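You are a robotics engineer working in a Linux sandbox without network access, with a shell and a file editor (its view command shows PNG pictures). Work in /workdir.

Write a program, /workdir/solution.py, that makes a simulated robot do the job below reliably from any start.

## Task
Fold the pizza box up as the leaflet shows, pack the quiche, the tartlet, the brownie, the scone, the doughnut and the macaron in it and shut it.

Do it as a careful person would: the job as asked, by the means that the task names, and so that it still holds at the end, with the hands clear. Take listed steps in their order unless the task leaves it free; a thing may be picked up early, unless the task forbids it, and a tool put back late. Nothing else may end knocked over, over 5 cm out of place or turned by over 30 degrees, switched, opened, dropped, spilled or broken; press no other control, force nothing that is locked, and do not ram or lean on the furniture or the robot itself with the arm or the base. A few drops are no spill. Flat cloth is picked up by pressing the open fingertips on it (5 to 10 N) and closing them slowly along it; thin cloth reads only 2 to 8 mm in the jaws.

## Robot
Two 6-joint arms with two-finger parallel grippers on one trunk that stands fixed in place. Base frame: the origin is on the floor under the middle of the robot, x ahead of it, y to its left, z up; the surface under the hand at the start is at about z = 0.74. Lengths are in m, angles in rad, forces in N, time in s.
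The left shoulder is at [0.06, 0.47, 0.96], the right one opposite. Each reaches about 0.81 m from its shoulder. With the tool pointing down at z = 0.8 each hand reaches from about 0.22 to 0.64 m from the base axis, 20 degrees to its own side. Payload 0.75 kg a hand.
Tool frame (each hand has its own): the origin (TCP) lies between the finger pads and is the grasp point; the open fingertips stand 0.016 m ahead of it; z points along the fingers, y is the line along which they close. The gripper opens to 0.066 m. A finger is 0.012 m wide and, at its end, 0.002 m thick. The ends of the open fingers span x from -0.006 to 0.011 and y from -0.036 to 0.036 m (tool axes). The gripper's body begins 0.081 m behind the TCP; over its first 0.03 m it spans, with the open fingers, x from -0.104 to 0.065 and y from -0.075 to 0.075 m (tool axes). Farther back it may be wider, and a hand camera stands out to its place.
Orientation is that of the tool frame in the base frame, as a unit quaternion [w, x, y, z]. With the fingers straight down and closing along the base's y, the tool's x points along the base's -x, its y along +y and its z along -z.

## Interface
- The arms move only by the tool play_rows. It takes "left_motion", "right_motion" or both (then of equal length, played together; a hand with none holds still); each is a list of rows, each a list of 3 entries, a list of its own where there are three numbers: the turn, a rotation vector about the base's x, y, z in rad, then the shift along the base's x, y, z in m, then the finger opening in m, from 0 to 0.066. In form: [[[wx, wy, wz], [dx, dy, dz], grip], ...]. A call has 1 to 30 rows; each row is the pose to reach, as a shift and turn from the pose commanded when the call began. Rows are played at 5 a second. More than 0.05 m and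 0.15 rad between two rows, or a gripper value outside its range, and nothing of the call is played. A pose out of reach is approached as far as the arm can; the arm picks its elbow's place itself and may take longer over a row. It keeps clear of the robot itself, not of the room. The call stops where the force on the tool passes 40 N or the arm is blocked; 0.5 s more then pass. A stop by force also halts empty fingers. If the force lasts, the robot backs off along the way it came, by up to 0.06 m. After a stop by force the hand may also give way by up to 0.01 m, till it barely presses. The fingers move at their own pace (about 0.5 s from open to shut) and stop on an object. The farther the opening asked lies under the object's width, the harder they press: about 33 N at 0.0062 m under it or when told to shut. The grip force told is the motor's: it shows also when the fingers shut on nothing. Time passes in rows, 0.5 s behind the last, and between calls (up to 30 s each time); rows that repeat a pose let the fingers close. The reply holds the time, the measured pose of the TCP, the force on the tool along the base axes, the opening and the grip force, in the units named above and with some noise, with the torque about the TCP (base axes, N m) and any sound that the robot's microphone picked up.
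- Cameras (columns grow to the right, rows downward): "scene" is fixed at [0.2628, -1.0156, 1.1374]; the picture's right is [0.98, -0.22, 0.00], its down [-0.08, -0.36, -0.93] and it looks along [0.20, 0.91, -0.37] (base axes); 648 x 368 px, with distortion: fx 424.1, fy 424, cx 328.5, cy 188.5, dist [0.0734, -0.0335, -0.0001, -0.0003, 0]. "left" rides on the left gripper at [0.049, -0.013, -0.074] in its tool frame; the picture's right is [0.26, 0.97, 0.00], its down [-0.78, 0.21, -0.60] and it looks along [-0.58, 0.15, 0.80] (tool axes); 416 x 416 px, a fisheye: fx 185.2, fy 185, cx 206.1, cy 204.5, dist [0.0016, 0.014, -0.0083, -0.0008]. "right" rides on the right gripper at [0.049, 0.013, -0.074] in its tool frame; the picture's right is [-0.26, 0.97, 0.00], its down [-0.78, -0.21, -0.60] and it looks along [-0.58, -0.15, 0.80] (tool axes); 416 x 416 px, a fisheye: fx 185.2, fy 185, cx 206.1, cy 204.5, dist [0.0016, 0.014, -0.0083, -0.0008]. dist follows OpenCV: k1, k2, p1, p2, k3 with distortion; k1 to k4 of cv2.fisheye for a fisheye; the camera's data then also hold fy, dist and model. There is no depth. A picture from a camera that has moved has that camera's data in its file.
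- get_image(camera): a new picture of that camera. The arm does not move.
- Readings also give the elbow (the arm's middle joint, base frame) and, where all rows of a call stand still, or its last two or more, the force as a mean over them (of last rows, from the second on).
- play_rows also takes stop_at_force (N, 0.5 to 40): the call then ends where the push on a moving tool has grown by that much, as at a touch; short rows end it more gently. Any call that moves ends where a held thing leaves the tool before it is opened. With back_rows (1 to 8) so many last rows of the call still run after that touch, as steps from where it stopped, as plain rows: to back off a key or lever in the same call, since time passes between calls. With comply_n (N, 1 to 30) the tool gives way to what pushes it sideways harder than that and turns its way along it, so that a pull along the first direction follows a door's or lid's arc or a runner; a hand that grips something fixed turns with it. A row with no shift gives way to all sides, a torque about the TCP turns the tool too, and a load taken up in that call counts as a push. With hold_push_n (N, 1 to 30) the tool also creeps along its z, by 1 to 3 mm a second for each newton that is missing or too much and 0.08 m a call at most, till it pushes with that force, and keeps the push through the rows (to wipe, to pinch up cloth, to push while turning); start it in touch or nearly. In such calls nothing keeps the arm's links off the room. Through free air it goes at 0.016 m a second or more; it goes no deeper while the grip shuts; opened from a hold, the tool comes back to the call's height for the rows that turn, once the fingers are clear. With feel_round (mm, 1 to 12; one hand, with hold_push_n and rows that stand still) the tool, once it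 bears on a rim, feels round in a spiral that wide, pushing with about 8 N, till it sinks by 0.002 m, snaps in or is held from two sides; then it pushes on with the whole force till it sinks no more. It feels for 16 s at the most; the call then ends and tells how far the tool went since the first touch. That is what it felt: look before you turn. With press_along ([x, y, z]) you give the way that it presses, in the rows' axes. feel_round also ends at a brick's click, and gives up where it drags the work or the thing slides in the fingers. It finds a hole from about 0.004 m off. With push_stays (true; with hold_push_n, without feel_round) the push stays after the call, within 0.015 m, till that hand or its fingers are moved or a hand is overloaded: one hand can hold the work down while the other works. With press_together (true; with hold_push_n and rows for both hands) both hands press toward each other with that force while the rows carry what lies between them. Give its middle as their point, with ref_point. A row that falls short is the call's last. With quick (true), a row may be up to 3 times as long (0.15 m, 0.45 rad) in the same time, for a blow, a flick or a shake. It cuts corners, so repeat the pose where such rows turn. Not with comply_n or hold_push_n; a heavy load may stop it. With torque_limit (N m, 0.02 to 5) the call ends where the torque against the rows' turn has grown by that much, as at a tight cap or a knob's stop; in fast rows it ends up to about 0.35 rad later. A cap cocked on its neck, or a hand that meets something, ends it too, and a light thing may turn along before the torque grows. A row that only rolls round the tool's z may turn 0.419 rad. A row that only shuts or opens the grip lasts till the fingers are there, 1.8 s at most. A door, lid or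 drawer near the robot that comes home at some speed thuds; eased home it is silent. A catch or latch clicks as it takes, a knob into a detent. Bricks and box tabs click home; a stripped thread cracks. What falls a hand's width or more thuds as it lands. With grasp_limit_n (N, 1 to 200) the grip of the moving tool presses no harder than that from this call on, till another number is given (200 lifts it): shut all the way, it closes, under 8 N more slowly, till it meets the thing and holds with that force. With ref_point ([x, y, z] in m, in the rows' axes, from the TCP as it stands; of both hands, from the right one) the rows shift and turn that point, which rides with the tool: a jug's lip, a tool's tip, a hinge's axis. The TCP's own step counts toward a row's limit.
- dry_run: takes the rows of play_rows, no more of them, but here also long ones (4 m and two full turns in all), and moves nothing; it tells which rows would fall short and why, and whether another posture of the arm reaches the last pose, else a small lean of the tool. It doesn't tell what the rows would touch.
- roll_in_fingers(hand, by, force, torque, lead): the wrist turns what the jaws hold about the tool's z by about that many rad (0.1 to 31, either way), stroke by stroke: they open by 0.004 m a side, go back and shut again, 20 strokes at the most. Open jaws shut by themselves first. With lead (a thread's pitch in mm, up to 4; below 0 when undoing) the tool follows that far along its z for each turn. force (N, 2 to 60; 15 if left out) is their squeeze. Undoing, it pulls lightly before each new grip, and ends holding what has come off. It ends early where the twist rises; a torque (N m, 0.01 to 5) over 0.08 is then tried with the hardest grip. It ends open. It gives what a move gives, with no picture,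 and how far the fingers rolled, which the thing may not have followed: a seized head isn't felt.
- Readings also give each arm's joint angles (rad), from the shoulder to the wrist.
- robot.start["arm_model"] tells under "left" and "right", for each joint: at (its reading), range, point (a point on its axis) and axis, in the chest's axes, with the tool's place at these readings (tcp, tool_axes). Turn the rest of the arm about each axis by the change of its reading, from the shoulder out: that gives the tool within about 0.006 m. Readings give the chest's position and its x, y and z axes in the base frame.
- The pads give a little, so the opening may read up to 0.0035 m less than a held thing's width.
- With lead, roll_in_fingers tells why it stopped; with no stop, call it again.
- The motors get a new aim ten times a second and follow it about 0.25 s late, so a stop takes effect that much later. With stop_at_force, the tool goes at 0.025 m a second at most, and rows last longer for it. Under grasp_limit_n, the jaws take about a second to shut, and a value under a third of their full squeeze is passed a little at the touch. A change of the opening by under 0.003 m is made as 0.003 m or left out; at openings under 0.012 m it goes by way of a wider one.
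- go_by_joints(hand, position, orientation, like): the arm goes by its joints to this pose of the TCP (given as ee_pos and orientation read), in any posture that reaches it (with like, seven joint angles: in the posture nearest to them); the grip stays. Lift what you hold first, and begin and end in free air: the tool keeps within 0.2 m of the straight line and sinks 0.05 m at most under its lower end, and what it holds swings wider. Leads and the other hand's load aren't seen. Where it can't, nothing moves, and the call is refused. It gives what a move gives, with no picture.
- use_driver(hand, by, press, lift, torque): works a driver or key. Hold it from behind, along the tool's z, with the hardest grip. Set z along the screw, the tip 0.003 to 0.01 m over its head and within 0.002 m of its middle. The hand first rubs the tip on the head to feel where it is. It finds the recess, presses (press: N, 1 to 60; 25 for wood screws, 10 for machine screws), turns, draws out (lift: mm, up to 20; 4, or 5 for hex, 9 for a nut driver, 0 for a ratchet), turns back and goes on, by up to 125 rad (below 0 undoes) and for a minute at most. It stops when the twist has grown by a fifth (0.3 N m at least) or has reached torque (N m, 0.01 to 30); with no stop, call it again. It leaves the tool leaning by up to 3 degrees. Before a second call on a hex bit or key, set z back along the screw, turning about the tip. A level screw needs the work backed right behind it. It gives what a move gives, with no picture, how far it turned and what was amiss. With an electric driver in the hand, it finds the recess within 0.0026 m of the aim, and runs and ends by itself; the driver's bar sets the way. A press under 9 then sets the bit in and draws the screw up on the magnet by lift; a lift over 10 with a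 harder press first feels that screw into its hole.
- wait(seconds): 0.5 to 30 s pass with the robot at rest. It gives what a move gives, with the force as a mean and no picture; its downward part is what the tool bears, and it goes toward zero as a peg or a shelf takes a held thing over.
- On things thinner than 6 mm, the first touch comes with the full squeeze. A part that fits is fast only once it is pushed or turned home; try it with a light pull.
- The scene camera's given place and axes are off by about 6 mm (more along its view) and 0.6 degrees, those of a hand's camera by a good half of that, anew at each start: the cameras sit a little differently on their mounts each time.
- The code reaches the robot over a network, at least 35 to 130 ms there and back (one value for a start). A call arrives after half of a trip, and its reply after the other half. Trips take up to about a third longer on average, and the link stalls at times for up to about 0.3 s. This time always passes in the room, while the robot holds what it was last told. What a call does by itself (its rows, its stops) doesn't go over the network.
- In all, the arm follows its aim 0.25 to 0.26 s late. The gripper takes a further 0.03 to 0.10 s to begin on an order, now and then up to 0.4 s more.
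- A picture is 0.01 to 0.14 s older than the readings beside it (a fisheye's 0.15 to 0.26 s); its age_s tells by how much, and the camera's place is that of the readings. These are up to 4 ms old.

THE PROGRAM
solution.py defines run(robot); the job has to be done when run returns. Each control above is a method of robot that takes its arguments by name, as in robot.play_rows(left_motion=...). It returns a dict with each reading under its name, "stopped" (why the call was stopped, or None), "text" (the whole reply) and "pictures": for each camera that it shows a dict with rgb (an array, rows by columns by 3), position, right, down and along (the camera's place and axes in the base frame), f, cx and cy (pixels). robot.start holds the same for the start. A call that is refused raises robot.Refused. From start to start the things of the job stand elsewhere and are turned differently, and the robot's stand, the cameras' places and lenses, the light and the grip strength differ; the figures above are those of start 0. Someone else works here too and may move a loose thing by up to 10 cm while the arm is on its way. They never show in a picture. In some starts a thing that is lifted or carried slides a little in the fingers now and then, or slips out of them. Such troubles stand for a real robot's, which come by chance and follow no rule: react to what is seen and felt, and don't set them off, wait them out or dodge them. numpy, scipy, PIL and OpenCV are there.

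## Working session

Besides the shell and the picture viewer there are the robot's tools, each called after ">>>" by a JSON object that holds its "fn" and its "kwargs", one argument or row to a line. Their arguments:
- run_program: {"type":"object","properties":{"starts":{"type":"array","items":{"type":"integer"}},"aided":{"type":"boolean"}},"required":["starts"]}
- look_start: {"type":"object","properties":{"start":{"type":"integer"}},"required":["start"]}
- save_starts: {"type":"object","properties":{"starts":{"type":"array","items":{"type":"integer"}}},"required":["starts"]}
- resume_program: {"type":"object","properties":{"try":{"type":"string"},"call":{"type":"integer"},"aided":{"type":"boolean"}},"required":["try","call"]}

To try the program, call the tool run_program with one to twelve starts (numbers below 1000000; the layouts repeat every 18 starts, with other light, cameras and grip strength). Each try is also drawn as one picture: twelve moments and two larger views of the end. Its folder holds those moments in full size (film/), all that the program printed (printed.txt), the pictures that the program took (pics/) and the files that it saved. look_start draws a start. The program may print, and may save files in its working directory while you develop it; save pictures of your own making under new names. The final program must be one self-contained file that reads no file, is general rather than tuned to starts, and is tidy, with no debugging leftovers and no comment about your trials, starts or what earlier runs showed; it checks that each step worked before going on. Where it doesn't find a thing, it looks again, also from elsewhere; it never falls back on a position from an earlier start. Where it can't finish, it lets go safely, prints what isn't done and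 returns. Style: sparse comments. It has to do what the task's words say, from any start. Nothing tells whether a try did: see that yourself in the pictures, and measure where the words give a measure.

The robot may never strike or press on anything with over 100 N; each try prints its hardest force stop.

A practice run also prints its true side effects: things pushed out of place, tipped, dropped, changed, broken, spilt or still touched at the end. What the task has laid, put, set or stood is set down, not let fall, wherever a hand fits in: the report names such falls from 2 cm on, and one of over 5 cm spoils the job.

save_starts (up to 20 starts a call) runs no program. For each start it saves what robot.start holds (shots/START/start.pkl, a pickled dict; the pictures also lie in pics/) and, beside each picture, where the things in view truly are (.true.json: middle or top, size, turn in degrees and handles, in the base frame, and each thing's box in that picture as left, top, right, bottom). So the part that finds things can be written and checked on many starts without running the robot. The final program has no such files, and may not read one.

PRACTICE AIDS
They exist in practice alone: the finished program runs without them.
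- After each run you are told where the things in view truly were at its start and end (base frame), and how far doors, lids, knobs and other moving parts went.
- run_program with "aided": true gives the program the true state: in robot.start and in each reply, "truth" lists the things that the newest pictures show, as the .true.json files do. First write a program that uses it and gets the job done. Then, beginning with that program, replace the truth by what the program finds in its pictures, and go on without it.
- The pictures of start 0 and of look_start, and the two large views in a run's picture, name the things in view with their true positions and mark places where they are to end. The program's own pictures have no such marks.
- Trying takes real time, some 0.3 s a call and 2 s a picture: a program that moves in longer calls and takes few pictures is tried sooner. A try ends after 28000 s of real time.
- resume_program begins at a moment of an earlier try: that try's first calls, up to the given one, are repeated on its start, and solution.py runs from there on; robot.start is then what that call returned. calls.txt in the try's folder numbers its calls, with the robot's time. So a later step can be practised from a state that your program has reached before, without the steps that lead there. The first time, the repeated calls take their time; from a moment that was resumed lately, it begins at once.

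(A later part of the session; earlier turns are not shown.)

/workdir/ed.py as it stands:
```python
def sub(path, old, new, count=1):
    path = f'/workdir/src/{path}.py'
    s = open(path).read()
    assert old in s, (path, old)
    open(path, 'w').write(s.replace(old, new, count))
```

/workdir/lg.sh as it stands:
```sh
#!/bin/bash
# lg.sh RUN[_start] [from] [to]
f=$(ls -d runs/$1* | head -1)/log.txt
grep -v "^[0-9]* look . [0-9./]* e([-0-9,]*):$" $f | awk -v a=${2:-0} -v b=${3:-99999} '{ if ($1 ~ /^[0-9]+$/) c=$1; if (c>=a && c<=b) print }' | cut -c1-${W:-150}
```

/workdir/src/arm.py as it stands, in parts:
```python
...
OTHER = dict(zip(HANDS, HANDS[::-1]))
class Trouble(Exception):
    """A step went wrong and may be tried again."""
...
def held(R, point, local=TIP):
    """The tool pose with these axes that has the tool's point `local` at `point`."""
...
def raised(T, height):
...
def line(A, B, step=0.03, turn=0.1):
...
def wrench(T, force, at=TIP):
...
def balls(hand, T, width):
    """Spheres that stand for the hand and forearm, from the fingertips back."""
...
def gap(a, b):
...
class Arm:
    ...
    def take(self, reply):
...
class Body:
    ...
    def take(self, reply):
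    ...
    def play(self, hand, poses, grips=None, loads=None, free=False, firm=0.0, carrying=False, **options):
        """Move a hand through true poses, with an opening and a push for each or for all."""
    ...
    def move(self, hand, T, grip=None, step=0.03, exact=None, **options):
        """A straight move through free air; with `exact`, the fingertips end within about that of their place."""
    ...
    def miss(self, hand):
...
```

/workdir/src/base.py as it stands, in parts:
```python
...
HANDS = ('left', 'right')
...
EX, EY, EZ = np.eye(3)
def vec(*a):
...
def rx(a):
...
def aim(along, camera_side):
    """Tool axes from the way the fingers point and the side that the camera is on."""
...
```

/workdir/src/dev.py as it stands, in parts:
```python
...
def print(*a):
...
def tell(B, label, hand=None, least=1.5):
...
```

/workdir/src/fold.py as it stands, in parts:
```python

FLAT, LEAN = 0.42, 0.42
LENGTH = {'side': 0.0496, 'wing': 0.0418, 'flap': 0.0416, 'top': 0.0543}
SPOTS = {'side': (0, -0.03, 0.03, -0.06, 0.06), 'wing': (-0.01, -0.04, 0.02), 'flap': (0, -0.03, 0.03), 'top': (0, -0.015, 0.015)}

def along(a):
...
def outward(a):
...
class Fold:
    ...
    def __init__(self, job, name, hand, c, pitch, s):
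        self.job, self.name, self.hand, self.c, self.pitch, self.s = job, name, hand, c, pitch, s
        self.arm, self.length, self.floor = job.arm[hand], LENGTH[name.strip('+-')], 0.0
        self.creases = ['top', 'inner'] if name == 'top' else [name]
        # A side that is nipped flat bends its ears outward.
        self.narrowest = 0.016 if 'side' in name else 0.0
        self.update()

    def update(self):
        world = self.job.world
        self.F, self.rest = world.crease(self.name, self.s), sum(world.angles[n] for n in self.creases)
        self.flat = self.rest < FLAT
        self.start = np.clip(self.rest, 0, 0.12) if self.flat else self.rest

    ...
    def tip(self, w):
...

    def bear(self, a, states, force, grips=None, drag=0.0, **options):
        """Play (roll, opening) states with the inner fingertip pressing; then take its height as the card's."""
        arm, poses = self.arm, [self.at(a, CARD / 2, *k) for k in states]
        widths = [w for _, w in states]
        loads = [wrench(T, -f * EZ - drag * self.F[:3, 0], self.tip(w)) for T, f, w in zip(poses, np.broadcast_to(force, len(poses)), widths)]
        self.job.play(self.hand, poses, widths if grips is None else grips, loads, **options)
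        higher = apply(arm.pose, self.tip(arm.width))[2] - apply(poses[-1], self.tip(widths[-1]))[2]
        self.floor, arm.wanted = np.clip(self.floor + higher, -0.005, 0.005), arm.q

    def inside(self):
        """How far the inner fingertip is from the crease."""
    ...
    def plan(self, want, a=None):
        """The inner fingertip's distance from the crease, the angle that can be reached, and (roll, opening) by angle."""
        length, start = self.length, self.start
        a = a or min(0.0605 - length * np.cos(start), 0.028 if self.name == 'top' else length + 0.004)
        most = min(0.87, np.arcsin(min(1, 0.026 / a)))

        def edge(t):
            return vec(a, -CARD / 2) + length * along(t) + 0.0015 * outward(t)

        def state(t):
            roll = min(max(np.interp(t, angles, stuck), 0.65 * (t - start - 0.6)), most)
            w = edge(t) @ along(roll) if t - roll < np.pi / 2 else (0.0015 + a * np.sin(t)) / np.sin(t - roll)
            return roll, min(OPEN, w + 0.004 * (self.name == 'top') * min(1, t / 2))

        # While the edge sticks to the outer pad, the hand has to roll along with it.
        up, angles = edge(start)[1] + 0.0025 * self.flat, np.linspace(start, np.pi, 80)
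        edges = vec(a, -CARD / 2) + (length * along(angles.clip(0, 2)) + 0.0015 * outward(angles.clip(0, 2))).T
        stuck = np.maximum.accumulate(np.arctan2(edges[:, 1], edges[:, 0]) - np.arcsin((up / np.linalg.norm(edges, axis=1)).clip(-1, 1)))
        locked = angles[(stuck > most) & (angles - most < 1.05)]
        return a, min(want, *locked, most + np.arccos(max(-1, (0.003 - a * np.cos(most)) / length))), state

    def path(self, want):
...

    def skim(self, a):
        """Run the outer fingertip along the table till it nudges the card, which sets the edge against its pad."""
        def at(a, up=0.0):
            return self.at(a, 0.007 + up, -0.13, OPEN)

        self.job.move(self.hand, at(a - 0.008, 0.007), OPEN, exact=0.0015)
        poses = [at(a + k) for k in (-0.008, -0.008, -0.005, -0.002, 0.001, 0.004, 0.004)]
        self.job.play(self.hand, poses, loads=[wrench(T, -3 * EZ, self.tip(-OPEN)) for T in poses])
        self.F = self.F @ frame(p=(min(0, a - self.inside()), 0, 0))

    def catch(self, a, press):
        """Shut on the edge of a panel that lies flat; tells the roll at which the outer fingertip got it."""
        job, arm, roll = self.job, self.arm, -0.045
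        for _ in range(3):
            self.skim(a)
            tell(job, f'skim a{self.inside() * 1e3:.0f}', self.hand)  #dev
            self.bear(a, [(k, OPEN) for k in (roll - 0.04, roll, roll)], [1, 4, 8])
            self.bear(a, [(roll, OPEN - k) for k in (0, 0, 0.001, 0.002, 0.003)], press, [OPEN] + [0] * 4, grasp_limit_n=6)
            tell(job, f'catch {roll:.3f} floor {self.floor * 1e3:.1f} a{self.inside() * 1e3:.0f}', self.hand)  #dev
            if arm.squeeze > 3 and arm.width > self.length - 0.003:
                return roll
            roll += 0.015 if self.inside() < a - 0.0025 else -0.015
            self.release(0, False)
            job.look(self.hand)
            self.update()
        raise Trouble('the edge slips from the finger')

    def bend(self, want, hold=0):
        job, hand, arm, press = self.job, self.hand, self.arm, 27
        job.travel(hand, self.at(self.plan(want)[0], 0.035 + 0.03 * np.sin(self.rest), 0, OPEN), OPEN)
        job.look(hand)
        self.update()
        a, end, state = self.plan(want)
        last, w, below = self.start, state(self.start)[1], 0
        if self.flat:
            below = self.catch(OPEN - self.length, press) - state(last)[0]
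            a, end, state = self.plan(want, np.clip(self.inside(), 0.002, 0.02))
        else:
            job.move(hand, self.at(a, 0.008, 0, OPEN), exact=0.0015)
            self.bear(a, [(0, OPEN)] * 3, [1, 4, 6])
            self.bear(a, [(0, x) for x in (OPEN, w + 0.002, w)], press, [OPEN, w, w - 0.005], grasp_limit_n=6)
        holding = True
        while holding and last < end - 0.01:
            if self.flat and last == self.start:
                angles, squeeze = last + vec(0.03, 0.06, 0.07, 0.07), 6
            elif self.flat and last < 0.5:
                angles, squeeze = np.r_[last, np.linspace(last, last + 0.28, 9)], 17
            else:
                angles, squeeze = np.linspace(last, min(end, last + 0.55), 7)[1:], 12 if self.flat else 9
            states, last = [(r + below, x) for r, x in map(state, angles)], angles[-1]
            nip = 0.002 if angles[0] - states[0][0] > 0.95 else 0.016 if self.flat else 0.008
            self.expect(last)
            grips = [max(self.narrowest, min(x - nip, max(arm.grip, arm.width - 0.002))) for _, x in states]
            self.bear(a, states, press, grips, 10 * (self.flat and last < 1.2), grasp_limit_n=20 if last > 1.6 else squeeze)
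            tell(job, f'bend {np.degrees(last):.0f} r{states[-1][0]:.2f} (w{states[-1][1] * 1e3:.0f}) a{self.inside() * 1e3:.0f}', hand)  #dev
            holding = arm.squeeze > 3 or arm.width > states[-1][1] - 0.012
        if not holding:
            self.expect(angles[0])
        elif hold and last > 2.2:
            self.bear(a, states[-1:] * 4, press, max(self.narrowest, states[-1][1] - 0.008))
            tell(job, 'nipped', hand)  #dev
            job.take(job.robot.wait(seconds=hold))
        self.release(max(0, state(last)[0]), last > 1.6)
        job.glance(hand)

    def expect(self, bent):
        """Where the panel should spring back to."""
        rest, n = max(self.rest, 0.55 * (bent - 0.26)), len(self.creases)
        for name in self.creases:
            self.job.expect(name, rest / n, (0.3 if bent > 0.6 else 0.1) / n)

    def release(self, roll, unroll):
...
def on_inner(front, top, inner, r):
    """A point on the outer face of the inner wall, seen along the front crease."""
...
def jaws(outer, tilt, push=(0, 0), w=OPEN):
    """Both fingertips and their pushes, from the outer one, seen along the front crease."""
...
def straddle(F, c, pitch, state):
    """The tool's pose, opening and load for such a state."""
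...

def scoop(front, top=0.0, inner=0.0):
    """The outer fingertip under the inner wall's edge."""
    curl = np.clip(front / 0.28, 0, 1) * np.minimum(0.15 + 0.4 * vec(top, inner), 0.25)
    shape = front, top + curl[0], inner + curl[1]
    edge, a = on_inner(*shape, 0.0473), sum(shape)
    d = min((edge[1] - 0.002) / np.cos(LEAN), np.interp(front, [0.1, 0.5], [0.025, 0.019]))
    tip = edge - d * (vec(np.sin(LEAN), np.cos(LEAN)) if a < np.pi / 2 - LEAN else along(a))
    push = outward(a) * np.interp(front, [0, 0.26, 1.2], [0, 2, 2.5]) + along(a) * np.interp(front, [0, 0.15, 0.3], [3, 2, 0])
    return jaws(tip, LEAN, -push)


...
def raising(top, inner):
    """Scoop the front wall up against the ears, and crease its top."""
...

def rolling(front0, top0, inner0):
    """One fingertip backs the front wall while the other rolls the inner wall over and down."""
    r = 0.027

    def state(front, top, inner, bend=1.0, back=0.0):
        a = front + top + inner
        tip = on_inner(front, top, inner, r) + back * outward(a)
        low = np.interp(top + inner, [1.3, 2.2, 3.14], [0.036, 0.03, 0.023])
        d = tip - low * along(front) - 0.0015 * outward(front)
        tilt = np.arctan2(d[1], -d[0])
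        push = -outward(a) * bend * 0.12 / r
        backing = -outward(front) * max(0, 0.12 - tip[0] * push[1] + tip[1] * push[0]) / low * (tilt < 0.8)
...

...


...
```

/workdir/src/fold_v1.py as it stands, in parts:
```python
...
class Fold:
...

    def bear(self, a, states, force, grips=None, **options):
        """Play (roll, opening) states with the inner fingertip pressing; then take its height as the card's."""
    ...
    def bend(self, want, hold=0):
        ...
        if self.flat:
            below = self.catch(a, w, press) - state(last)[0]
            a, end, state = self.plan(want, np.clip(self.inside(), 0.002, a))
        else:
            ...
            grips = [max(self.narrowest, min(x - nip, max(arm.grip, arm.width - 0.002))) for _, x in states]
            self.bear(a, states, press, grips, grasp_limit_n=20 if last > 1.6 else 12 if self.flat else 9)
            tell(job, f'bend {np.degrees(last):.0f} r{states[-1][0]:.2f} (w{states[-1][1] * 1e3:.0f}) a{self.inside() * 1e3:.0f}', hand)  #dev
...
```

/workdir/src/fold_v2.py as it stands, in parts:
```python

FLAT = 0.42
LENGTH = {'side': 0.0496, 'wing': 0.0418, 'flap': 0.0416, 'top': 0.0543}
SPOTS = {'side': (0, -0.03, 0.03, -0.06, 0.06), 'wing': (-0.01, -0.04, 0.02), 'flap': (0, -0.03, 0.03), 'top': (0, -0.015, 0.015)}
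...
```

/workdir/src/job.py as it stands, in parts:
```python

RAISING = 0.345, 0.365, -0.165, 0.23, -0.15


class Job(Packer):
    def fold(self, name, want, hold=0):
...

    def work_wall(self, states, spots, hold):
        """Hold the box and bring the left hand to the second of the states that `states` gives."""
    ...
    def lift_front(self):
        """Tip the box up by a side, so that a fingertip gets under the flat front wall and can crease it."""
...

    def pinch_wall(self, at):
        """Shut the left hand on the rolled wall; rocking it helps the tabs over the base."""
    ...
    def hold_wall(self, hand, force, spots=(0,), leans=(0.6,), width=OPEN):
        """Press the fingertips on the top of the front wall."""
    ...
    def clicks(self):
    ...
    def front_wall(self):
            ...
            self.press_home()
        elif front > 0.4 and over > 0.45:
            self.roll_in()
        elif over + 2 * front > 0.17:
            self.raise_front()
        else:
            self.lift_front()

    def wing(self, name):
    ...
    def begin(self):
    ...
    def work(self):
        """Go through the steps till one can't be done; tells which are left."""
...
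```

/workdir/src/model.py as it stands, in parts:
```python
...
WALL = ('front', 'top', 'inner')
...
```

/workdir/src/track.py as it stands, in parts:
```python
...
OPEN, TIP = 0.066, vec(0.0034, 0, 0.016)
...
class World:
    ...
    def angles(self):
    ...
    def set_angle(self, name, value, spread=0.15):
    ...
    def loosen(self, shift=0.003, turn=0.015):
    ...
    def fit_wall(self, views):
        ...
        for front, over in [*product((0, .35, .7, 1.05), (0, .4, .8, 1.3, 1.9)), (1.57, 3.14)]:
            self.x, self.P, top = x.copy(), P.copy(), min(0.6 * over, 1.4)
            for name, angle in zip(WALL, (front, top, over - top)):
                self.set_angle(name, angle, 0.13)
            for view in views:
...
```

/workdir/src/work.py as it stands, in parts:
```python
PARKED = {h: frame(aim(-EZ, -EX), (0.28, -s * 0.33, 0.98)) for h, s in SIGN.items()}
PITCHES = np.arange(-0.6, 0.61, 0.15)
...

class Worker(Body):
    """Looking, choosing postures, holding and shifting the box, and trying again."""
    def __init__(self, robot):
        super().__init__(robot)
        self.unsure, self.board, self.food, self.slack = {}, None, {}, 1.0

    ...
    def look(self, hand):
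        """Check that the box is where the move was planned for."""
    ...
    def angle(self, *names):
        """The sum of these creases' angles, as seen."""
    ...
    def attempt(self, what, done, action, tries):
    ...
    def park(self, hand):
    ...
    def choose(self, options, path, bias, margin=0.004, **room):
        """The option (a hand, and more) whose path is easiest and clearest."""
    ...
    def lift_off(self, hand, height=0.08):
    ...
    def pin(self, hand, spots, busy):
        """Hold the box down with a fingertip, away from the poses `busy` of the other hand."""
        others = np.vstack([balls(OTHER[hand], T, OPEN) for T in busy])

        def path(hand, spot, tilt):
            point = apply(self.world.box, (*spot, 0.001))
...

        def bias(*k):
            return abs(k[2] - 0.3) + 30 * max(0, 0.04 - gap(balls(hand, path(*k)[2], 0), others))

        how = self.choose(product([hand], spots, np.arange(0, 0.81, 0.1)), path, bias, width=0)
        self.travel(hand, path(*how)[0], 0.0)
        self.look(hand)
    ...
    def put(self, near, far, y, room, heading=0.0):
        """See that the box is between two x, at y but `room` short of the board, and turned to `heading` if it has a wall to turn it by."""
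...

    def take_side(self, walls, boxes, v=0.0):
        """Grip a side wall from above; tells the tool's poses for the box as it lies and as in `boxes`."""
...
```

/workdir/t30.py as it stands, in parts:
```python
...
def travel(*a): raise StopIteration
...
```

```bash
cd /workdir; ls runs/085_start2 runs/085_start2/film runs/085_start2/pics | head -80; W=150 ./lg.sh 085 476 490
```

```text
runs/085_start2:
calls.txt
film
film.png
log.pkl
log.txt
pics
printed.txt
solution.py
states.pkl

runs/085_start2/film:
00_665s.png
01_665s.png
02_701s.png
03_701s.png
04_738s.png
05_738s.png
06_778s.png
07_778s.png
08_820s.png
09_820s.png
10_849s.png
11_849s.png

runs/085_start2/pics:
423_left.json
423_left.png
426_right.json
426_right.png
429_left.json
429_left.png
434_right.json
434_right.png
439_right.json
439_right.png
444_right.json
444_right.png
450_left.json
450_left.png
465_right.json
465_right.png
468_left.json
468_left.png
476_right.json
476_right.png
482_left.json
482_left.png
504_right.json
504_right.png
507_left.json
507_left.png
512_right.json
512_right.png
517_right.json
517_right.png
522_right.json
522_right.png
527_left.json
527_left.png
550_left.json
550_left.png
553_right.json
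553_right.png
556_left.json
556_left.png
477 step (w46): front=65 l(-1,0,-1) w46 g0 F(-1,2,1)
478 step (w45): front=73 l(0,1,0) w46 g0 F(-1,2,1)
479 step (w45): front=81 l(-0,1,-0) w46 g0 F(-1,2,1)
480 step (w45): fe-=95 front=90 l(-0,-1,-0) w46 g0 F(-1,4,2)
481 step (w44): fe-=109 front=94 top=40 l(-0,1,-1) w45 g0 F(-2,5,2)
482 step (w43): fe-=121 front=96 top=46 inner=4 l(-0,-1,-0) w42 g0 F(-2,4,4)
483 step (w41): fe-=126 top=50 l(2,-0,2) w43 g1 F(0,2,5)
484 step (w40): fe-=132 front=98 top=54 inner=6 l(2,-1,4) w40 g1 F(-1,3,7)
485 step (w38): s-=74 fe-=136 l(1,-2,7) w38 g2 F(-2,5,12)
486 step (w36): top=57 inner=9 l(2,-2,12) w37 g0 F(-6,11,18)
487 step (w34): l(2,-5,16) w34 g0 F(-7,16,24)
488 step (w31): front=99 top=58 l(2,-7,20) w30 g0 F(-7,16,30)
locking the front wall: the card does not give way
```

View /workdir/runs/085_start2/film.png

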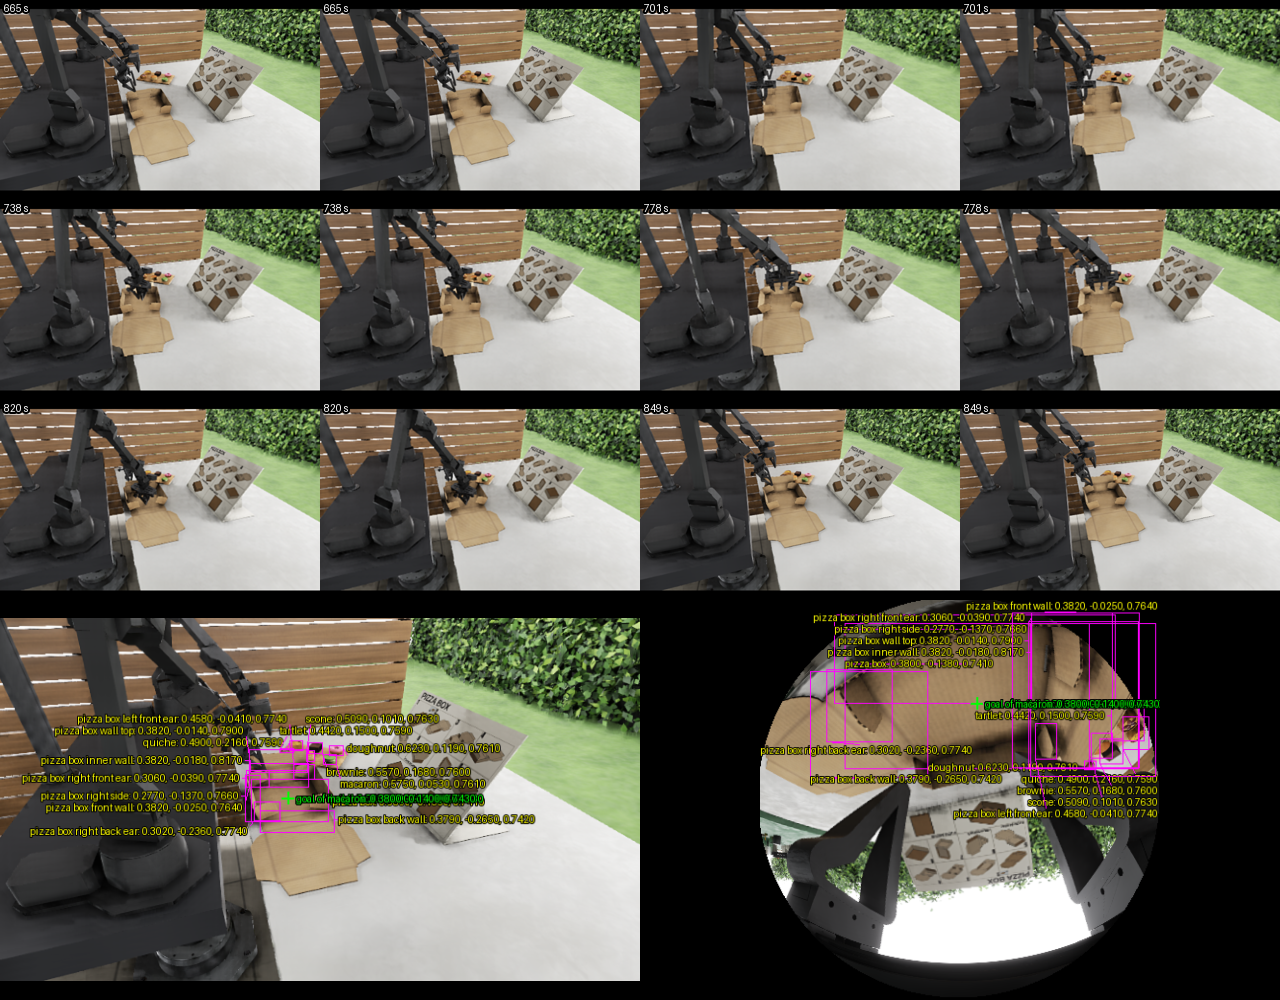

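```bash
cd /workdir; python3 - <<'EOF'
import sys
sys.path.insert(0,'/workdir')
from ed import sub
old = open('/workdir/src/fold_v1.py').read()
s = open('/workdir/src/fold.py').read()
catch = old[old.index('    def catch('):old.index('    def bend(')]
s = s[:s.index('    def skim(')] + catch + s[s.index('    def bend('):]
open('/workdir/src/fold.py', 'w').write(s)
sub('fold', '''            below = self.catch(OPEN - self.length, press) - state(last)[0]
            a, end, state = self.plan(want, np.clip(self.inside(), 0.002, 0.02))''', '''            below = self.catch(a, w, press) - state(last)[0]
            a, end, state = self.plan(want, np.clip(self.inside(), 0.002, a))''')
sub('fold', 'grips=None, drag=0.0, **options', 'grips=None, **options')
sub('fold', '-f * EZ - drag * self.F[:3, 0]', '-f * EZ')
sub('fold', 'grips, 10 * (self.flat and last < 1.2), grasp', 'grips, grasp')
sub('fold', 'np.linspace(last, last + 0.28, 9)], 17', 'np.linspace(last, last + 0.28, 9)], 20')
sub('fold', ", 'top': 0.0543}", "}")
sub('fold', ", 'top': (0, -0.015, 0.015)}", "}")
sub('fold', "        self.creases = ['top', 'inner'] if name == 'top' else [name]\n", "")
sub('fold', "sum(world.angles[n] for n in self.creases)", "world.angles[self.name]")
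sub('fold', "0.028 if self.name == 'top' else length + 0.004", "length + 0.004")
sub('fold', "min(OPEN, w + 0.004 * (self.name == 'top') * min(1, t / 2))", "min(OPEN, w)")
sub('fold', '''        rest, n = max(self.rest, 0.55 * (bent - 0.26)), len(self.creases)
        for name in self.creases:
            self.job.expect(name, rest / n, (0.3 if bent > 0.6 else 0.1) / n)
''', '''        self.job.expect(self.name, max(self.rest, 0.55 * (bent - 0.26)), 0.3 if bent > 0.6 else 0.1)
''')
sub('fold', "            job.take(job.robot.wait(seconds=hold))\n", "            for k in range(0, hold, 30):\n                job.take(job.robot.wait(seconds=min(30, hold - k)))\n")
EOF
cat > src/x2.py <<'EOF'


def job(robot):
    B = begin(robot, Job)
    B.attempt('side', lambda: B.angle('side+') > 1.1, lambda: B.fold('side+', 2.5, 1), 6)
    for hold in (10, 30, 60, 120):
        print('hold', hold)
        B.fold('side+', 2.5, hold)
EOF
./mk.py x2 -r 079_start2 64
```

```text
/workdir/runs/079_start2
```

>>> {"fn": "resume_program", "kwargs": {
  "try": "079_start2",
  "call": 64,
  "aided": true
}}

```text
start 2: the program ran to its end; ended at 335 s after 129 calls; force stops 0; side effects: none; picture: runs/086_start2/film.png
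truly, at the start (base frame, m): pizza box middle [0.435, -0.269, 0.741], turned 176.0 degrees; quiche middle [0.49, 0.216, 0.759], turned -126.0 degrees; pizza box inside top [0.434, -0.27, 0.743], turned 176.0 degrees; tartlet middle [0.442, 0.15, 0.759], turned -126.0 degrees; brownie middle [0.557, 0.168, 0.76], turned -126.0 degrees; scone middle [0.509, 0.101, 0.763], turned -126.0 degrees; doughnut middle [0.623, 0.119, 0.761], turned -126.0 degrees; macaron middle [0.575, 0.053, 0.761], turned -126.0 degrees; pizza box right front ear middle [0.322, -0.133, 0.741], turned to -0.0 degrees (shut 90.0, open 0.0); pizza box front wall middle [0.443, -0.142, 0.741], turned to -0.0 degrees (shut 90.0, open 0.0); pizza box wall top middle [0.445, -0.114, 0.741], turned to -0.0 degrees (shut 90.0, open 0.0); pastry board middle [0.533, 0.134, 0.745], turned -126.0 degrees; pizza box inner wall middle [0.447, -0.086, 0.741], turned to 0.0 degrees (shut 90.0, open 0.0); pizza box right side middle [0.313, -0.26, 0.741], turned to 0.0 degrees (shut 90.0, open 0.0); pizza box left front ear middle [0.564, -0.15, 0.741], turned to -0.0 degrees (shut 90.0, open 0.0); pizza box right back ear middle [0.305, -0.386, 0.741], turned to 0.0 degrees (shut 90.0, open 0.0)
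truly, at the end (base frame, m): pizza box middle [0.372, -0.234, 0.741], turned -179.0 degrees; quiche middle [0.49, 0.216, 0.759], turned -126.0 degrees; pizza box inside top [0.372, -0.236, 0.743], turned -179.0 degrees; tartlet middle [0.442, 0.15, 0.759], turned -126.0 degrees; brownie middle [0.557, 0.168, 0.76], turned -126.0 degrees; scone middle [0.509, 0.101, 0.763], turned -126.0 degrees; doughnut middle [0.623, 0.119, 0.761], turned -126.0 degrees; macaron middle [0.575, 0.053, 0.761], turned -126.0 degrees; pizza box left front ear middle [0.492, -0.105, 0.742], turned to 0.5 degrees (shut 90.0, open 0.0); pizza box left side middle [0.494, -0.232, 0.742], turned to 0.2 degrees (shut 90.0, open 0.0); pizza box front wall middle [0.37, -0.107, 0.742], turned to 0.6 degrees (shut 90.0, open 0.0); pizza box wall top middle [0.37, -0.079, 0.742], turned to 4.0 degrees (shut 90.0, open 0.0); pizza box inner wall middle [0.369, -0.051, 0.744], turned to -0.6 degrees (shut 90.0, open 0.0); pizza box left back ear middle [0.495, -0.358, 0.742], turned to 0.5 degrees (shut 90.0, open 0.0); pizza box back wall middle [0.374, -0.361, 0.741], turned to 0.0 degrees (shut 90.0, open 0.0); pizza box right front ear middle [0.249, -0.108, 0.742], turned to 0.3 degrees (shut 90.0, open 0.0)
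truly, parts that move: pizza box right front ear turns from 90 (shut) to 0 (open) degrees: -0 at the start, -0 to 0.3 on the way, 0.3 at the end; pizza box front wall turns from 90 (shut) to 0 (open) degrees: -0 at the start, -0 to 0.7 on the way, 0.6 at the end; pizza box wall top turns from 90 (shut) to 0 (open) degrees: -0 at the start, -0 to 4 on the way, 4 at the end; pizza box inner wall turns from 90 (shut) to 0 (open) degrees: 0 at the start, -1.2 to 0 on the way, -0.6 at the end; pizza box right side turns from 90 (shut) to 0 (open) degrees: 0 at the start, 0 to 0.3 on the way, 0.3 at the end; pizza box left front ear turns from 90 (shut) to 0 (open) degrees: -0 at the start, -0 to 0.6 on the way, 0.5 at the end; pizza box right back ear turns from 90 (shut) to 0 (open) degrees: 0 at the start, 0 to 0 on the way, 0 at the end; pizza box left side turns from 90 (shut) to 0 (open) degrees: 0.3 at the start, 0 to 4.9 on the way, 0.2 at the end
193 calls, cpu 10
hold 10
hold 30
hold 60
hold 120
```

```bash
cd /workdir; W=120 ./lg.sh 086 | sed -E 's/ F\([-0-9,]*\)//g' | grep -v "chose\|travel"
```

```text
64 == side: top=3 box(400,-226,741,-1,t0)
72 catch -0.045 floor -0.4 (w61) a9: r(1,-1,-1) w59 g6
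73 bend 4 r0.01 (w58) a10: s+=4 r(-1,-1,-0) w58 g5
74 bend 20 r0.25 (w57) a6: s+=1 box(396,-228,741,-1,t0) r(-5,-1,-2) w42 g0
77 look r 0.92/124 e(-1,-0,0) [s+~1 lead 4]:
77 == side:
87 catch -0.045 floor -1.8 (w61) a10: r(1,-1,-3) w60 g4
88 bend 5 r0.01 (w59) a10: s+=5 r(-0,-0,-0) w60 g4
89 bend 21 r0.25 (w59) a6: s+=0 r(-4,-1,-2) w43 g0
92 look r 0.88/128 e(-1,1,0) [s+~0 lead 9]:
92 == side:
100 catch -0.045 floor -0.2 (w61) a8: r(1,-3,-3) w58 g6
101 bend 4 r0.01 (w58) a9: s+=4 r(-0,-2,0) w58 g6
102 bend 20 r0.25 (w57) a5: s+=0 r(-4,-3,-2) w41 g0
105 look r 0.87/128 e(-1,-0,0) [s+~1 lead 12]:
105 == side:
113 catch -0.045 floor -1.5 (w61) a9: r(1,-3,-3) w59 g6
114 bend 5 r0.01 (w59) a10: s+=5 r(-0,-2,-0) w59 g6
115 bend 21 r0.25 (w58) a5: s+=0 box(390,-230,742,-1,t0) r(-3,-3,-2) w42 g0
118 look r 0.88/129 e(3,0,0) [s+~-1 lead 6]:
118 == side:
127 catch -0.045 floor -1.9 (w61) a10: r(1,-3,-3) w60 g6
128 bend 4 r0.01 (w59) a10: s+=4 r(-1,-2,-0) w59 g5
129 bend 20 r0.25 (w59) a5: s+=0 r(-3,-3,-2) w42 g0
132 look r 0.88/129 e(1,0,-0) [s+~-0 lead 12]:
132 == side:
139 catch -0.045 floor -0.1 (w61) a8: r(2,-2,-1) w59 g6
140 bend 4 r0.01 (w58) a9: s+=5 r(-0,-1,-0) w59 g5
141 bend 20 r0.26 (w57) a3: s+=0 box(384,-231,742,0,t0) r(-3,-5,-3) w41 g0
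144 look r 0.88/124 e(1,-1,0) [s+~0 lead 13]:
hold 10
151 catch -0.045 floor -1.7 (w61) a8: r(2,-2,-1) w58 g5
152 bend 4 r0.01 (w57) a9: s+=4 r(-1,-1,-0) w58 g4
153 bend 20 r0.26 (w57) a4: s+=0 box(381,-231,742,1,t0) r(-5,-1,-2) w40 g0
156 look r 0.88/126 e(1,-1,-0) [s+~1 lead 7]:
hold 30
165 catch -0.045 floor -0.9 (w61) a8: r(2,-4,-3) w59 g4
166 bend 5 r0.01 (w58) a9: s+=4 r(0,-3,-0) w59 g4
167 bend 21 r0.26 (w57) a4: s+=0 r(-4,-3,-2) w41 g0
170 look r 0.88/128 e(1,-1,-0) [s+~-1 lead 4]:
hold 60
177 catch -0.045 floor -1.4 (w61) a9: r(1,-1,-1) w59 g6
178 bend 4 r0.01 (w59) a10: s+=5 r(-0,-0,0) w59 g6
179 bend 20 r0.25 (w58) a5: s+=0 box(376,-232,742,1,t0) r(-4,-1,-2) w42 g0
182 look r 0.88/129 e(2,-1,-0) [s+~1 lead 15]:
hold 120
188 catch -0.045 floor -0.8 (w61) a9: r(1,-1,-1) w58 g4
189 bend 4 r0.01 (w59) a10: s+=4 r(-1,-1,-0) w58 g4
190 bend 20 r0.25 (w58) a4: s+=0 box(371,-234,742,1,t0) r(-2,-2,-2) w43 g0
193 look r 0.87/129 e(1,-1,0) [s+~0 lead 7]:
```

```bash
cd /workdir; python3 - <<'EOF'
import sys
sys.path.insert(0,'/workdir')
from ed import sub
sub('fold', 'grips=None, **options', 'grips=None, drag=0.0, **options')
sub('fold', 'wrench(T, -f * EZ, self.tip(w)) for T, f, w', 'wrench(T, -f * EZ - drag * self.F[:3, 0], self.tip(w)) for T, f, w')
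sub('fold', 'grips, grasp_limit_n=20', 'grips, 10 * (self.flat and last < 1.2), grasp_limit_n=20')
sub('fold', 'np.linspace(last, last + 0.28, 9)], 20', 'np.linspace(last, last + 0.28, 9)], 15')
EOF
./mk.py x2 -r 079_start2 64
```

```text
/workdir/runs/079_start2
```

>>> {"fn": "resume_program", "kwargs": {
  "try": "079_start2",
  "call": 64,
  "aided": true
}}

```text
start 2: the program ran to its end; ended at 563 s after 156 calls; force stops 0; side effects: tartbox on the floor; picture: runs/087_start2/film.png
truly, at the start (base frame, m): pizza box middle [0.435, -0.269, 0.741], turned 176.0 degrees; quiche middle [0.49, 0.216, 0.759], turned -126.0 degrees; pizza box inside top [0.434, -0.27, 0.743], turned 176.0 degrees; tartlet middle [0.442, 0.15, 0.759], turned -126.0 degrees; brownie middle [0.557, 0.168, 0.76], turned -126.0 degrees; scone middle [0.509, 0.101, 0.763], turned -126.0 degrees; doughnut middle [0.623, 0.119, 0.761], turned -126.0 degrees; macaron middle [0.575, 0.053, 0.761], turned -126.0 degrees; pizza box right front ear middle [0.322, -0.133, 0.741], turned to -0.0 degrees (shut 90.0, open 0.0); pizza box front wall middle [0.443, -0.142, 0.741], turned to -0.0 degrees (shut 90.0, open 0.0); pizza box wall top middle [0.445, -0.114, 0.741], turned to -0.0 degrees (shut 90.0, open 0.0); pastry board middle [0.533, 0.134, 0.745], turned -126.0 degrees; pizza box inner wall middle [0.447, -0.086, 0.741], turned to 0.0 degrees (shut 90.0, open 0.0); pizza box right side middle [0.313, -0.26, 0.741], turned to 0.0 degrees (shut 90.0, open 0.0); pizza box left front ear middle [0.564, -0.15, 0.741], turned to -0.0 degrees (shut 90.0, open 0.0); pizza box right back ear middle [0.305, -0.386, 0.741], turned to 0.0 degrees (shut 90.0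, open 0.0)
truly, at the end (base frame, m): pizza box middle [-0.065, -0.394, 0.026], turned -73.0 degrees; quiche middle [0.49, 0.216, 0.759], turned -126.0 degrees; tartlet middle [0.442, 0.15, 0.759], turned -126.0 degrees; brownie middle [0.557, 0.168, 0.76], turned -126.0 degrees; scone middle [0.509, 0.101, 0.763], turned -126.0 degrees; doughnut middle [0.623, 0.119, 0.761], turned -126.0 degrees; macaron middle [0.575, 0.053, 0.761], turned -126.0 degrees; pastry board middle [0.533, 0.134, 0.745], turned -126.0 degrees
truly, parts that move: pizza box right front ear turns from 90 (shut) to 0 (open) degrees: -0 at the start, -0 to 0.1 on the way, 0 at the end; pizza box front wall turns from 90 (shut) to 0 (open) degrees: -0 at the start, -0 to 0.3 on the way, -0 at the end; pizza box wall top turns from 90 (shut) to 0 (open) degrees: -0 at the start, -0 to 3.7 on the way, 3.7 at the end; pizza box inner wall turns from 90 (shut) to 0 (open) degrees: 0 at the start, -1.2 to 0 on the way, -0.7 at the end; pizza box right side turns from 90 (shut) to 0 (open) degrees: 0 at the start, 0 to 0.3 on the way, 0.2 at the end; pizza box left front ear turns from 90 (shut) to 0 (open) degrees: -0 at the start, -5.9 to 0.1 on the way, -0.5 at the end; pizza box right back ear turns from 90 (shut) to 0 (open) degrees: 0 at the start, 0 to 0.4 on the way, 0.4 at the end; pizza box left side turns from 90 (shut) to 0 (open) degrees: 0.3 at the start, 0.3 to 137.8 on the way, 69.2 at the end
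220 calls, cpu 31
hold 30
hold 60
hold 120
Traceback (most recent call last):
  File "solution.py", line 2213, in run
    job(robot)
    ~~~^^^^^^^
  File "solution.py", line 2237, in job
    B.fold('side+', 2.5, hold)
    ~~~~~~^^^^^^^^^^^^^^^^^^^^
  File "solution.py", line 1746, in fold
    Fold(self, name, *how).bend(want, hold)
    ~~~~~~~~~~~~~~~~~~~~~~~~~~~^^^^^^^^^^^^
  File "solution.py", line 1482, in bend
    job.glance(hand)
    ~~~~~~~~~~^^^^^^
  File "solution.py", line 1155, in glance
    self.survey()
    ~~~~~~~~~~~^^
  File "solution.py", line 1184, in survey
    self.discover([self.picture(c) for c in ('scene', 'right', 'left')])
    ~~~~~~~~~~~~~^^^^^^^^^^^^^^^^^^^^^^^^^^^^^^^^^^^^^^^^^^^^^^^^^^^^^^^
  File "solution.py", line 1193, in discover
    raise Trouble('the box is not found')
<run_path>.Trouble: the box is not found
```

```bash
cd /workdir; W=120 ./lg.sh 087 | sed -E 's/ F\([-0-9,]*\)//g' | grep -v "chose\|travel\|==\|bend [45] "
```

```text
72 catch -0.045 floor -0.4 (w61) a8: r(1,-2,-1) w58 g6
74 bend 20 r0.25 (w57) a13: s+=19 box(394,-226,741,-2,t0) r(-5,-2,-1) w57 g12
75 bend 36 r0.50 (w56) a11: s+=8 r(-11,-2,-5) w37 g0
78 look r 0.90/117 e(0,0,0) [s+~6 lead 3]:
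81 look r 0.92/181 e(2,0,0) [s+~8 lead 6]:
90 catch -0.045 floor -0.9 (w61) a10: r(0,-3,-4) w59 g5
91 bend 11 r0.01 (w60) a13: s+=12 box(391,-226,741,-2,t0) r(-3,-3,-0) w59 g6
92 bend 27 r0.24 (w58) a14: s+=28 r(-4,-3,-0) w57 g13
93 bend 43 r0.48 (w57) a11: s+=36 box(380,-227,741,-2,t0) r(-5,-3,-2) w46 g14
94 bend 70 r0.87 (w53) a11: s+=59 r(-3,-0,1) w46 g12
97 look r 0.87/128 e(-0,-0,0) [s+~20 lead 0 !]: s+=27
100 look r 0.95/168 e(1,0,-0) [s+~25 lead 2]:
103 look r 0.68/168 e(5,2,0) [s+~29 lead 0]:
112 bend 58 r0.40 (w56) a15: s+=55 box(376,-228,741,-2,t0) r(-1,-2,-1) w50 g4
113 bend 90 r0.82 (w47) a11: s+=76 box(370,-229,741,-2,t0) r(3,-2,1) w41 g6
114 bend 95 r0.87 (w46) a14: s+=79 box(367,-230,741,-3,t0) r(1,-4,-2) w40 g11
  stop right in row 3 (right hand): the held thing left the tool;
118 look r 0.93/115 e(5,-1,0) [s+~44 lead 1]: s+=42 box(364,-228,741,-2,t0)
121 look r 0.95/165 e(3,0,0) [s+~39 lead 1]:
124 look r 0.70/166 e(3,3,-0) [s+~37 lead 2]:
133 bend 71 r0.35 (w53) a22: s+=78 r(-4,-2,-1) w45 g0
134 bend 102 r0.68 (w40) a20: s+=110 r(-1,0,-0) w29 g0
135 bend 134 r0.81 (w18) a22: s+=135 r(-0,-1,-2) w15 g0
136 bend 143 r0.81 (w15) a22: fe+=-2 be+=-2 r(1,-1,-0) w14 g0
137 nipped: r(1,-1,-0) w14 g0
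141 look r 0.93/124 e(3,-0,0) [s+~80 lead 57]: s+=80 fe+=-0 box(354,-226,741,-1,t0)
hold 10
149 bend 111 r0.02 (w53) a48: s+=85 r(2,-1,0) w51 g0
150 bend 143 r0.33 (w40) a49: s+=121 box(348,-228,741,-1,t0) r(2,-3,-0) w38 g1
151 nipped: s+=133 r(1,-2,-1) w34 g4
155 look r 0.32/109 0.93/119 e(3,-2,0) [s+~79 lead 46]: s+=80 box(328,-227,742,2,t0)
hold 30
162 bend 111 r0.02 (w53) a52: s+=91 r(-1,-2,0) w52 g5
163 bend 142 r0.32 (w40) a48: s+=125 box(325,-228,741,2,t0) r(3,-2,0) w38 g3
164 bend 143 r0.33 (w39) a49: r(2,-2,-0) w38 g1
165 nipped: s+=131 box(321,-229,741,3,t0) r(0,-3,-0) w32 g2
169 look r 0.35/116 0.93/120 e(6,2,0) [s+~80 lead 47]: s+=80 box(299,-230,741,5,t0)
hold 60
177 bend 111 r0.02 (w53) a53: s+=91 r(-1,-1,-0) w53 g3
178 bend 143 r0.33 (w40) a49: s+=121 box(295,-231,741,5,t0) r(3,-2,0) w39 g2
179 nipped: s+=125 box(290,-232,741,6,t0) r(1,-3,-1) w32 g2
184 look r 0.26/123 0.77/115 e(4,-0,0) [s+~79 lead 52]: s+=80 box(265,-237,742,8,t0)
hold 120
193 bend 111 r0.02 (w53) a50: s+=87 r(1,-0,0) w52 g1
194 bend 142 r0.33 (w40) a49: s+=119 box(260,-239,741,9,t0) r(2,-1,0) w38 g1
195 bend 143 r0.33 (w39) a50: r(1,-2,-0) w38 g1
196 nipped: s+=133 r(-1,-2,-1) w33 g4
203 look r 0.04/135 0.05/174 0.34/166 LOST e(91,2,183) [s+~79 lead 22 !]: s+=69 box(178,-239,371,-174,t100)
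206 look r 0.00/157 0.00/113 0.00/0 LOST e(334,157,-98) [s+~79 lead 0]: box(-65,-394,26,107,t170)
209 look r 0.10/149 0.09/159 0.15/117 LOST e(334,157,-98) [s+~79 lead 0]:
212 look r 0.01/131 0.03/106 0.00/6 LOST e(334,157,-98) [s+~79 lead 0]:
215 look r 0.01/134 0.01/101 0.00/0 LOST e(334,157,-98) [s+~79 lead 0]:
220 look s 0.18/337 0.21/340 LOST e(569,450,-61) [s+~79 lead 0]:
220 look r 0.02/81 0.10/81 LOST e(569,450,-61) [s+~79 lead 0]:
220 look l 0.07/115 0.22/55 LOST e(569,450,-61) [s+~79 lead 2]:
Traceback (most recent call last):
  File "solution.py", line 2213, in run
    job(robot)
    ~~~^^^^^^^
  File "solution.py", line 2237, in job
    B.fold('side+', 2.5, hold)
    ~~~~~~^^^^^^^^^^^^^^^^^^^^
  File "solution.py", line 1746, in fold
    Fold(self, name, *how).bend(want, hold)
    ~~~~~~~~~~~~~~~~~~~~~~~~~~~^^^^^^^^^^^^
  File "solution.py", line 1482, in bend
    job.glance(hand)
    ~~~~~~~~~~^^^^^^
  File "solution.py", line 1155, in glance
    self.survey()
    ~~~~~~~~~~~^^
  File "solution.py", line 1184, in survey
    self.discover([self.picture(c) for c in ('scene', 'right', 'left')])
    ~~~~~~~~~~~~~^^^^^^^^^^^^^^^^^^^^^^^^^^^^^^^^^^^^^^^^^^^^^^^^^^^^^^^
  File "solution.py", line 1193, in discover
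    raise Trouble('the box is not found')
<run_path>.Trouble: the box is not found
```

```bash
cd /workdir; python3 - <<'EOF'
import sys
sys.path.insert(0,'/workdir')
from ed import sub
s = open('/workdir/src/fold.py').read()
a, b = s.index('def scoop('), s.index('def rolling(')
new = '''def raising(front0, top, inner):
    """The outer fingertip goes under the inner wall's edge, stands the front wall up and creases its top."""
    lean = 0.42

    def scoop(front):
        curl = np.clip(front / 0.28, 0, 1) * np.minimum(0.15 + 0.4 * vec(top, inner), 0.25)
        shape = front, top + curl[0], inner + curl[1]
        edge, a = on_inner(*shape, 0.0473), sum(shape)
        d = min((edge[1] - 0.002) / np.cos(lean), np.interp(front, [0.1, 0.5], [0.025, 0.019]))
        tip = edge - d * (vec(np.sin(lean), np.cos(lean)) if a < np.pi / 2 - lean else along(a))
        push = outward(a) * np.interp(front, [0, 0.26, 1.2], [0, 2, 2.5]) + along(a) * np.interp(front, [0.15, 0.3], [2, 0])
        return jaws(tip, lean, -push)

    def crease(t):
        i = inner + 0.25
        return jaws(on_inner(1.55, t, i, 0.028), np.interp(t, [top, 1.2], [lean, 0.3]), -7 * outward(1.55 + t + i))

    x, z = np.maximum(on_inner(front0, top, inner, 0.0473) - (0, 0.02), (-1, 0.002))
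    states = [jaws(vec(x + out, z + up), lean) for out, up in ((0.012, 0.05), (0.012, 0), (-0.011, 0))]
    states += [scoop(f) for f in (0.12, 0.2, 0.3, 0.5, 0.75, 1.0, 1.2) if f > front0]
    return states + [crease(t) for t in np.linspace(top + 0.15, max(1.45, top + 0.5), 6)]


'''
s = s[:a] + new + s[b:]
s = s.replace('FLAT, LEAN = 0.42, 0.42\n', 'FLAT = 0.42\n').replace('self.narrowest = 0.016', 'self.narrowest = 0.014')
open('/workdir/src/fold.py', 'w').write(s)
sub('fold', "            for k in range(0, hold, 30):\n                job.take(job.robot.wait(seconds=min(30, hold - k)))\n", "            job.take(job.robot.wait(seconds=hold))\n")

s = open('/workdir/src/job.py').read()
a, b = s.index('    def work_wall('), s.index('    def pinch_wall(')
new = '''    def work_wall(self, plan, s):
        """Hold a side upright as a stop for the front wall, and bring the left hand to the second state of the plan."""
        def states():
            return plan(*[self.world.angles[n] for n in WALL])

        def path(hand, c, pitch):
            return [straddle(self.world.crease('front', s), c, pitch, state)[0] for state in states()[::2]]

        for hand in HANDS:
            self.park(hand)
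        _, c, pitch = how = self.choose(product(['left'], (-1, 1), np.arange(-0.6, 0.61, 0.1)), path, lambda *k: abs(k[2]), margin=-1)
        self.take_side(['side-'], [], (-0.03, -0.05, -0.07), path(*how))
        self.press_side(15)
        self.travel('left', *straddle(self.world.crease('front', s), c, pitch, states()[0])[:2])
        self.look('left')
        at = partial(straddle, self.world.crease('front', s), c, pitch)
        self.move('left', *at(states()[1])[:2], exact=0.002)
        return at, states()[1:]

    def press_side(self, force):
        T = self.arm['right'].goal
        self.play('right', [T] * 3, loads=[wrench(T, -f * force * EZ) for f in (0.3, 0.7, 1)], grasp_limit_n=200)

    def follow(self, at, states, firm):
        """Take the left hand's fingertips through these states."""
        for a, b in zip(states, states[1:]):
            self.play('left', *zip(*[at(a + t * (b - a)) for t in (1 / 3, 2 / 3, 1)]), firm=firm, grasp_limit_n=200)
            tell(self, f'step (w{at(b)[1] * 1e3:.0f})', 'left')  #dev
            if self.miss('left') > 0.018:
                raise Trouble('the card does not give way')

    def raise_front(self):
        """Tip the box up by its side, so that a fingertip gets under the flat front wall."""
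        self.put(0.345, 0.365, -0.165, 0.23, -0.15)
        at, states = self.work_wall(raising, -0.072)
        T = self.arm['right'].goal
        self.play('right', [T, raised(T, 0.01), raised(T, 0.02)])
        tell(self, 'tipped', HANDS)  #dev
        self.follow(at, states[:2], 0)
        self.play('right', [raised(T, 0.01), T])
        self.press_side(15)
        tell(self, 'down', HANDS)  #dev
        for name, angle, spread in zip(WALL, (0.9, 0.6, 0.05), (0.3, 0.3, 0.1)):
            self.expect(name, angle, spread)
        with suppress(Trouble):
            self.follow(at, states[1:-8], 0)
            self.follow(at, states[1:][-9:], 0.5)
            self.take(self.robot.wait(seconds=6))
        away = (-0.028, 0.058), (-0.02, 0.07), (-0.005, 0.078), (0.012, 0.082), (0.03, 0.085), (0.05, 0.09)
        self.play('left', [at(jaws(vec(*p), 0.3))[0] for p in away], free=True)
        self.leave_side()

    def roll_in(self):
        self.put(0.375, 0.4, -0.14, 0.17)
        at, states = self.work_wall(rolling, -0.06)
        self.expect('front', 0.9)
        self.follow(at, states, 0.6)
        self.pinch_wall(at)
        self.unsure = {}
        for name, angle, spread in zip(WALL, (1.55, 1.3, 1.85), (0.04, 0.2, 0.2)):
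            self.world.set_angle(name, angle, spread)
        self.leave_side()
        self.hold_wall('right', 16, (0.06, 0.075), (0.4, 0.5, 0.6, 0.7), 0.0)
        top, low = self.arm['right'].goal, self.arm['left'].pose
        for force in (14, 20, 26):
            if self.clicks() < 2:
                self.play('right', [top] * 2, loads=wrench(top, -(force + 4) * EZ))
                self.play('left', [raised(low, -0.003)] * 3, loads=wrench(low, -force * EZ))
                tell(self, f'drag {force}', HANDS)  #dev
        self.play('left', [self.arm['left'].pose] * 3, 0.03)
        self.play('right', [top] * 3, loads=wrench(top, -28 * EZ))
        tell(self, 'home', HANDS)  #dev
        self.lift_off('right', 0.04)
        self.park('right')
        self.lift_off('left', 0.06)

'''
s = s[:a] + new + s[b:]
s = s.replace('''        elif over + 2 * front > 0.17:
            self.raise_front()
        else:
            self.lift_front()
''', '''        else:
            self.raise_front()
''').replace('''
RAISING = 0.345, 0.365, -0.165, 0.23, -0.15

''', '').replace('front > 0.4 and over > 0.45', 'front > 0.4 and over > 0.3')
open('/workdir/src/job.py', 'w').write(s)

s = open('/workdir/src/work.py').read()
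a = s.index('    def take_side(')
s = s[:a] + '''    def take_side(self, walls, boxes, spots=(0,), busy=(PARKED['left'],)):
        """Grip a side wall from above; tells the tool's poses for the box as it lies and as in `boxes`."""
        def path(hand, wall, v, c, pitch):
            first, hold = [held(rx(pitch) @ aim(-EZ, c * EY), vec(u if wall == 'side+' else -u, v, 0.028))
                           for u in (0.0965 + 0.04 * np.cos(self.world.angles[wall]), 0.0965)]
            return [raised(self.world.box @ first, 0.05)] + [box @ hold for box in [self.world.box] + boxes]

        crowded = crowding('right', busy)
        how = self.choose(product(['right'], walls, spots, (-1, 1), PITCHES), path,
                          lambda *k: abs(k[4]) + 5 * abs(k[2]) + crowded(path(*k)[1]), margin=-1)
        self.travel('right', path(*how)[0], 0.04)
        self.look('right')
        poses = path(*how)[1:]
        self.play('right', [raised(path(*how)[0], -0.02), poses[0]], free=True)
        self.play('right', poses[:1] * 3, 0.0, grasp_limit_n=20)
        self.held = how[1], self.world.angles[how[1]]
        self.world.set_angle(how[1], 1.56, 0.02)
        self.world.loosen(0.004)
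        return poses

    def leave_side(self):
        T = self.arm['right'].goal
        self.world.set_angle(*self.held, 0.05)
        self.play('right', [T] * 3 + line(T, raised(T, 0.07)), 0.04)
'''
s = s.replace('''        others = np.vstack([balls(OTHER[hand], T, OPEN) for T in busy])

''', '').replace('''        def bias(*k):
            return abs(k[2] - 0.3) + 30 * max(0, 0.04 - gap(balls(hand, path(*k)[2], 0), others))

        how = self.choose(product([hand], spots, np.arange(0, 0.81, 0.1)), path, bias, width=0)
''', '''        crowded = crowding(hand, busy)
        how = self.choose(product([hand], spots, np.arange(0, 0.81, 0.1)), path, lambda *k: abs(k[2] - 0.3) + crowded(path(*k)[2]), width=0)
''').replace('''class Worker(Body):''', '''def crowding(hand, busy):
    """A penalty on a hand's pose for being near the poses `busy` of the other."""
    others = np.vstack([balls(OTHER[hand], T, OPEN) for T in busy])
    return lambda T: 30 * max(0, 0.04 - gap(balls(hand, T, 0), others))


class Worker(Body):''').replace("self.unsure, self.board, self.food, self.slack = {}, None, {}, 1.0", "self.unsure, self.board, self.food, self.slack, self.held = {}, None, {}, 1.0, None")
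open('/workdir/src/work.py', 'w').write(s)
sub('track', '''top = x.copy(), P.copy(), min(0.6 * over, 1.4)
            for name, angle in zip(WALL, (front, top, over - top)):
                self.set_angle(name, angle, 0.13)''', '''top = x.copy(), P.copy(), np.interp(over, [0, 0.8, 3.14], [0, 0.75, 1.4])
            for name, angle in zip(WALL, (front, top, over - top)):
                self.set_angle(name, angle, 0.05 if name == 'inner' and over < 1 else 0.15)''')
EOF
./mk.py x1 -r 077_start2 374
```

```text
/workdir/runs/077_start2
```

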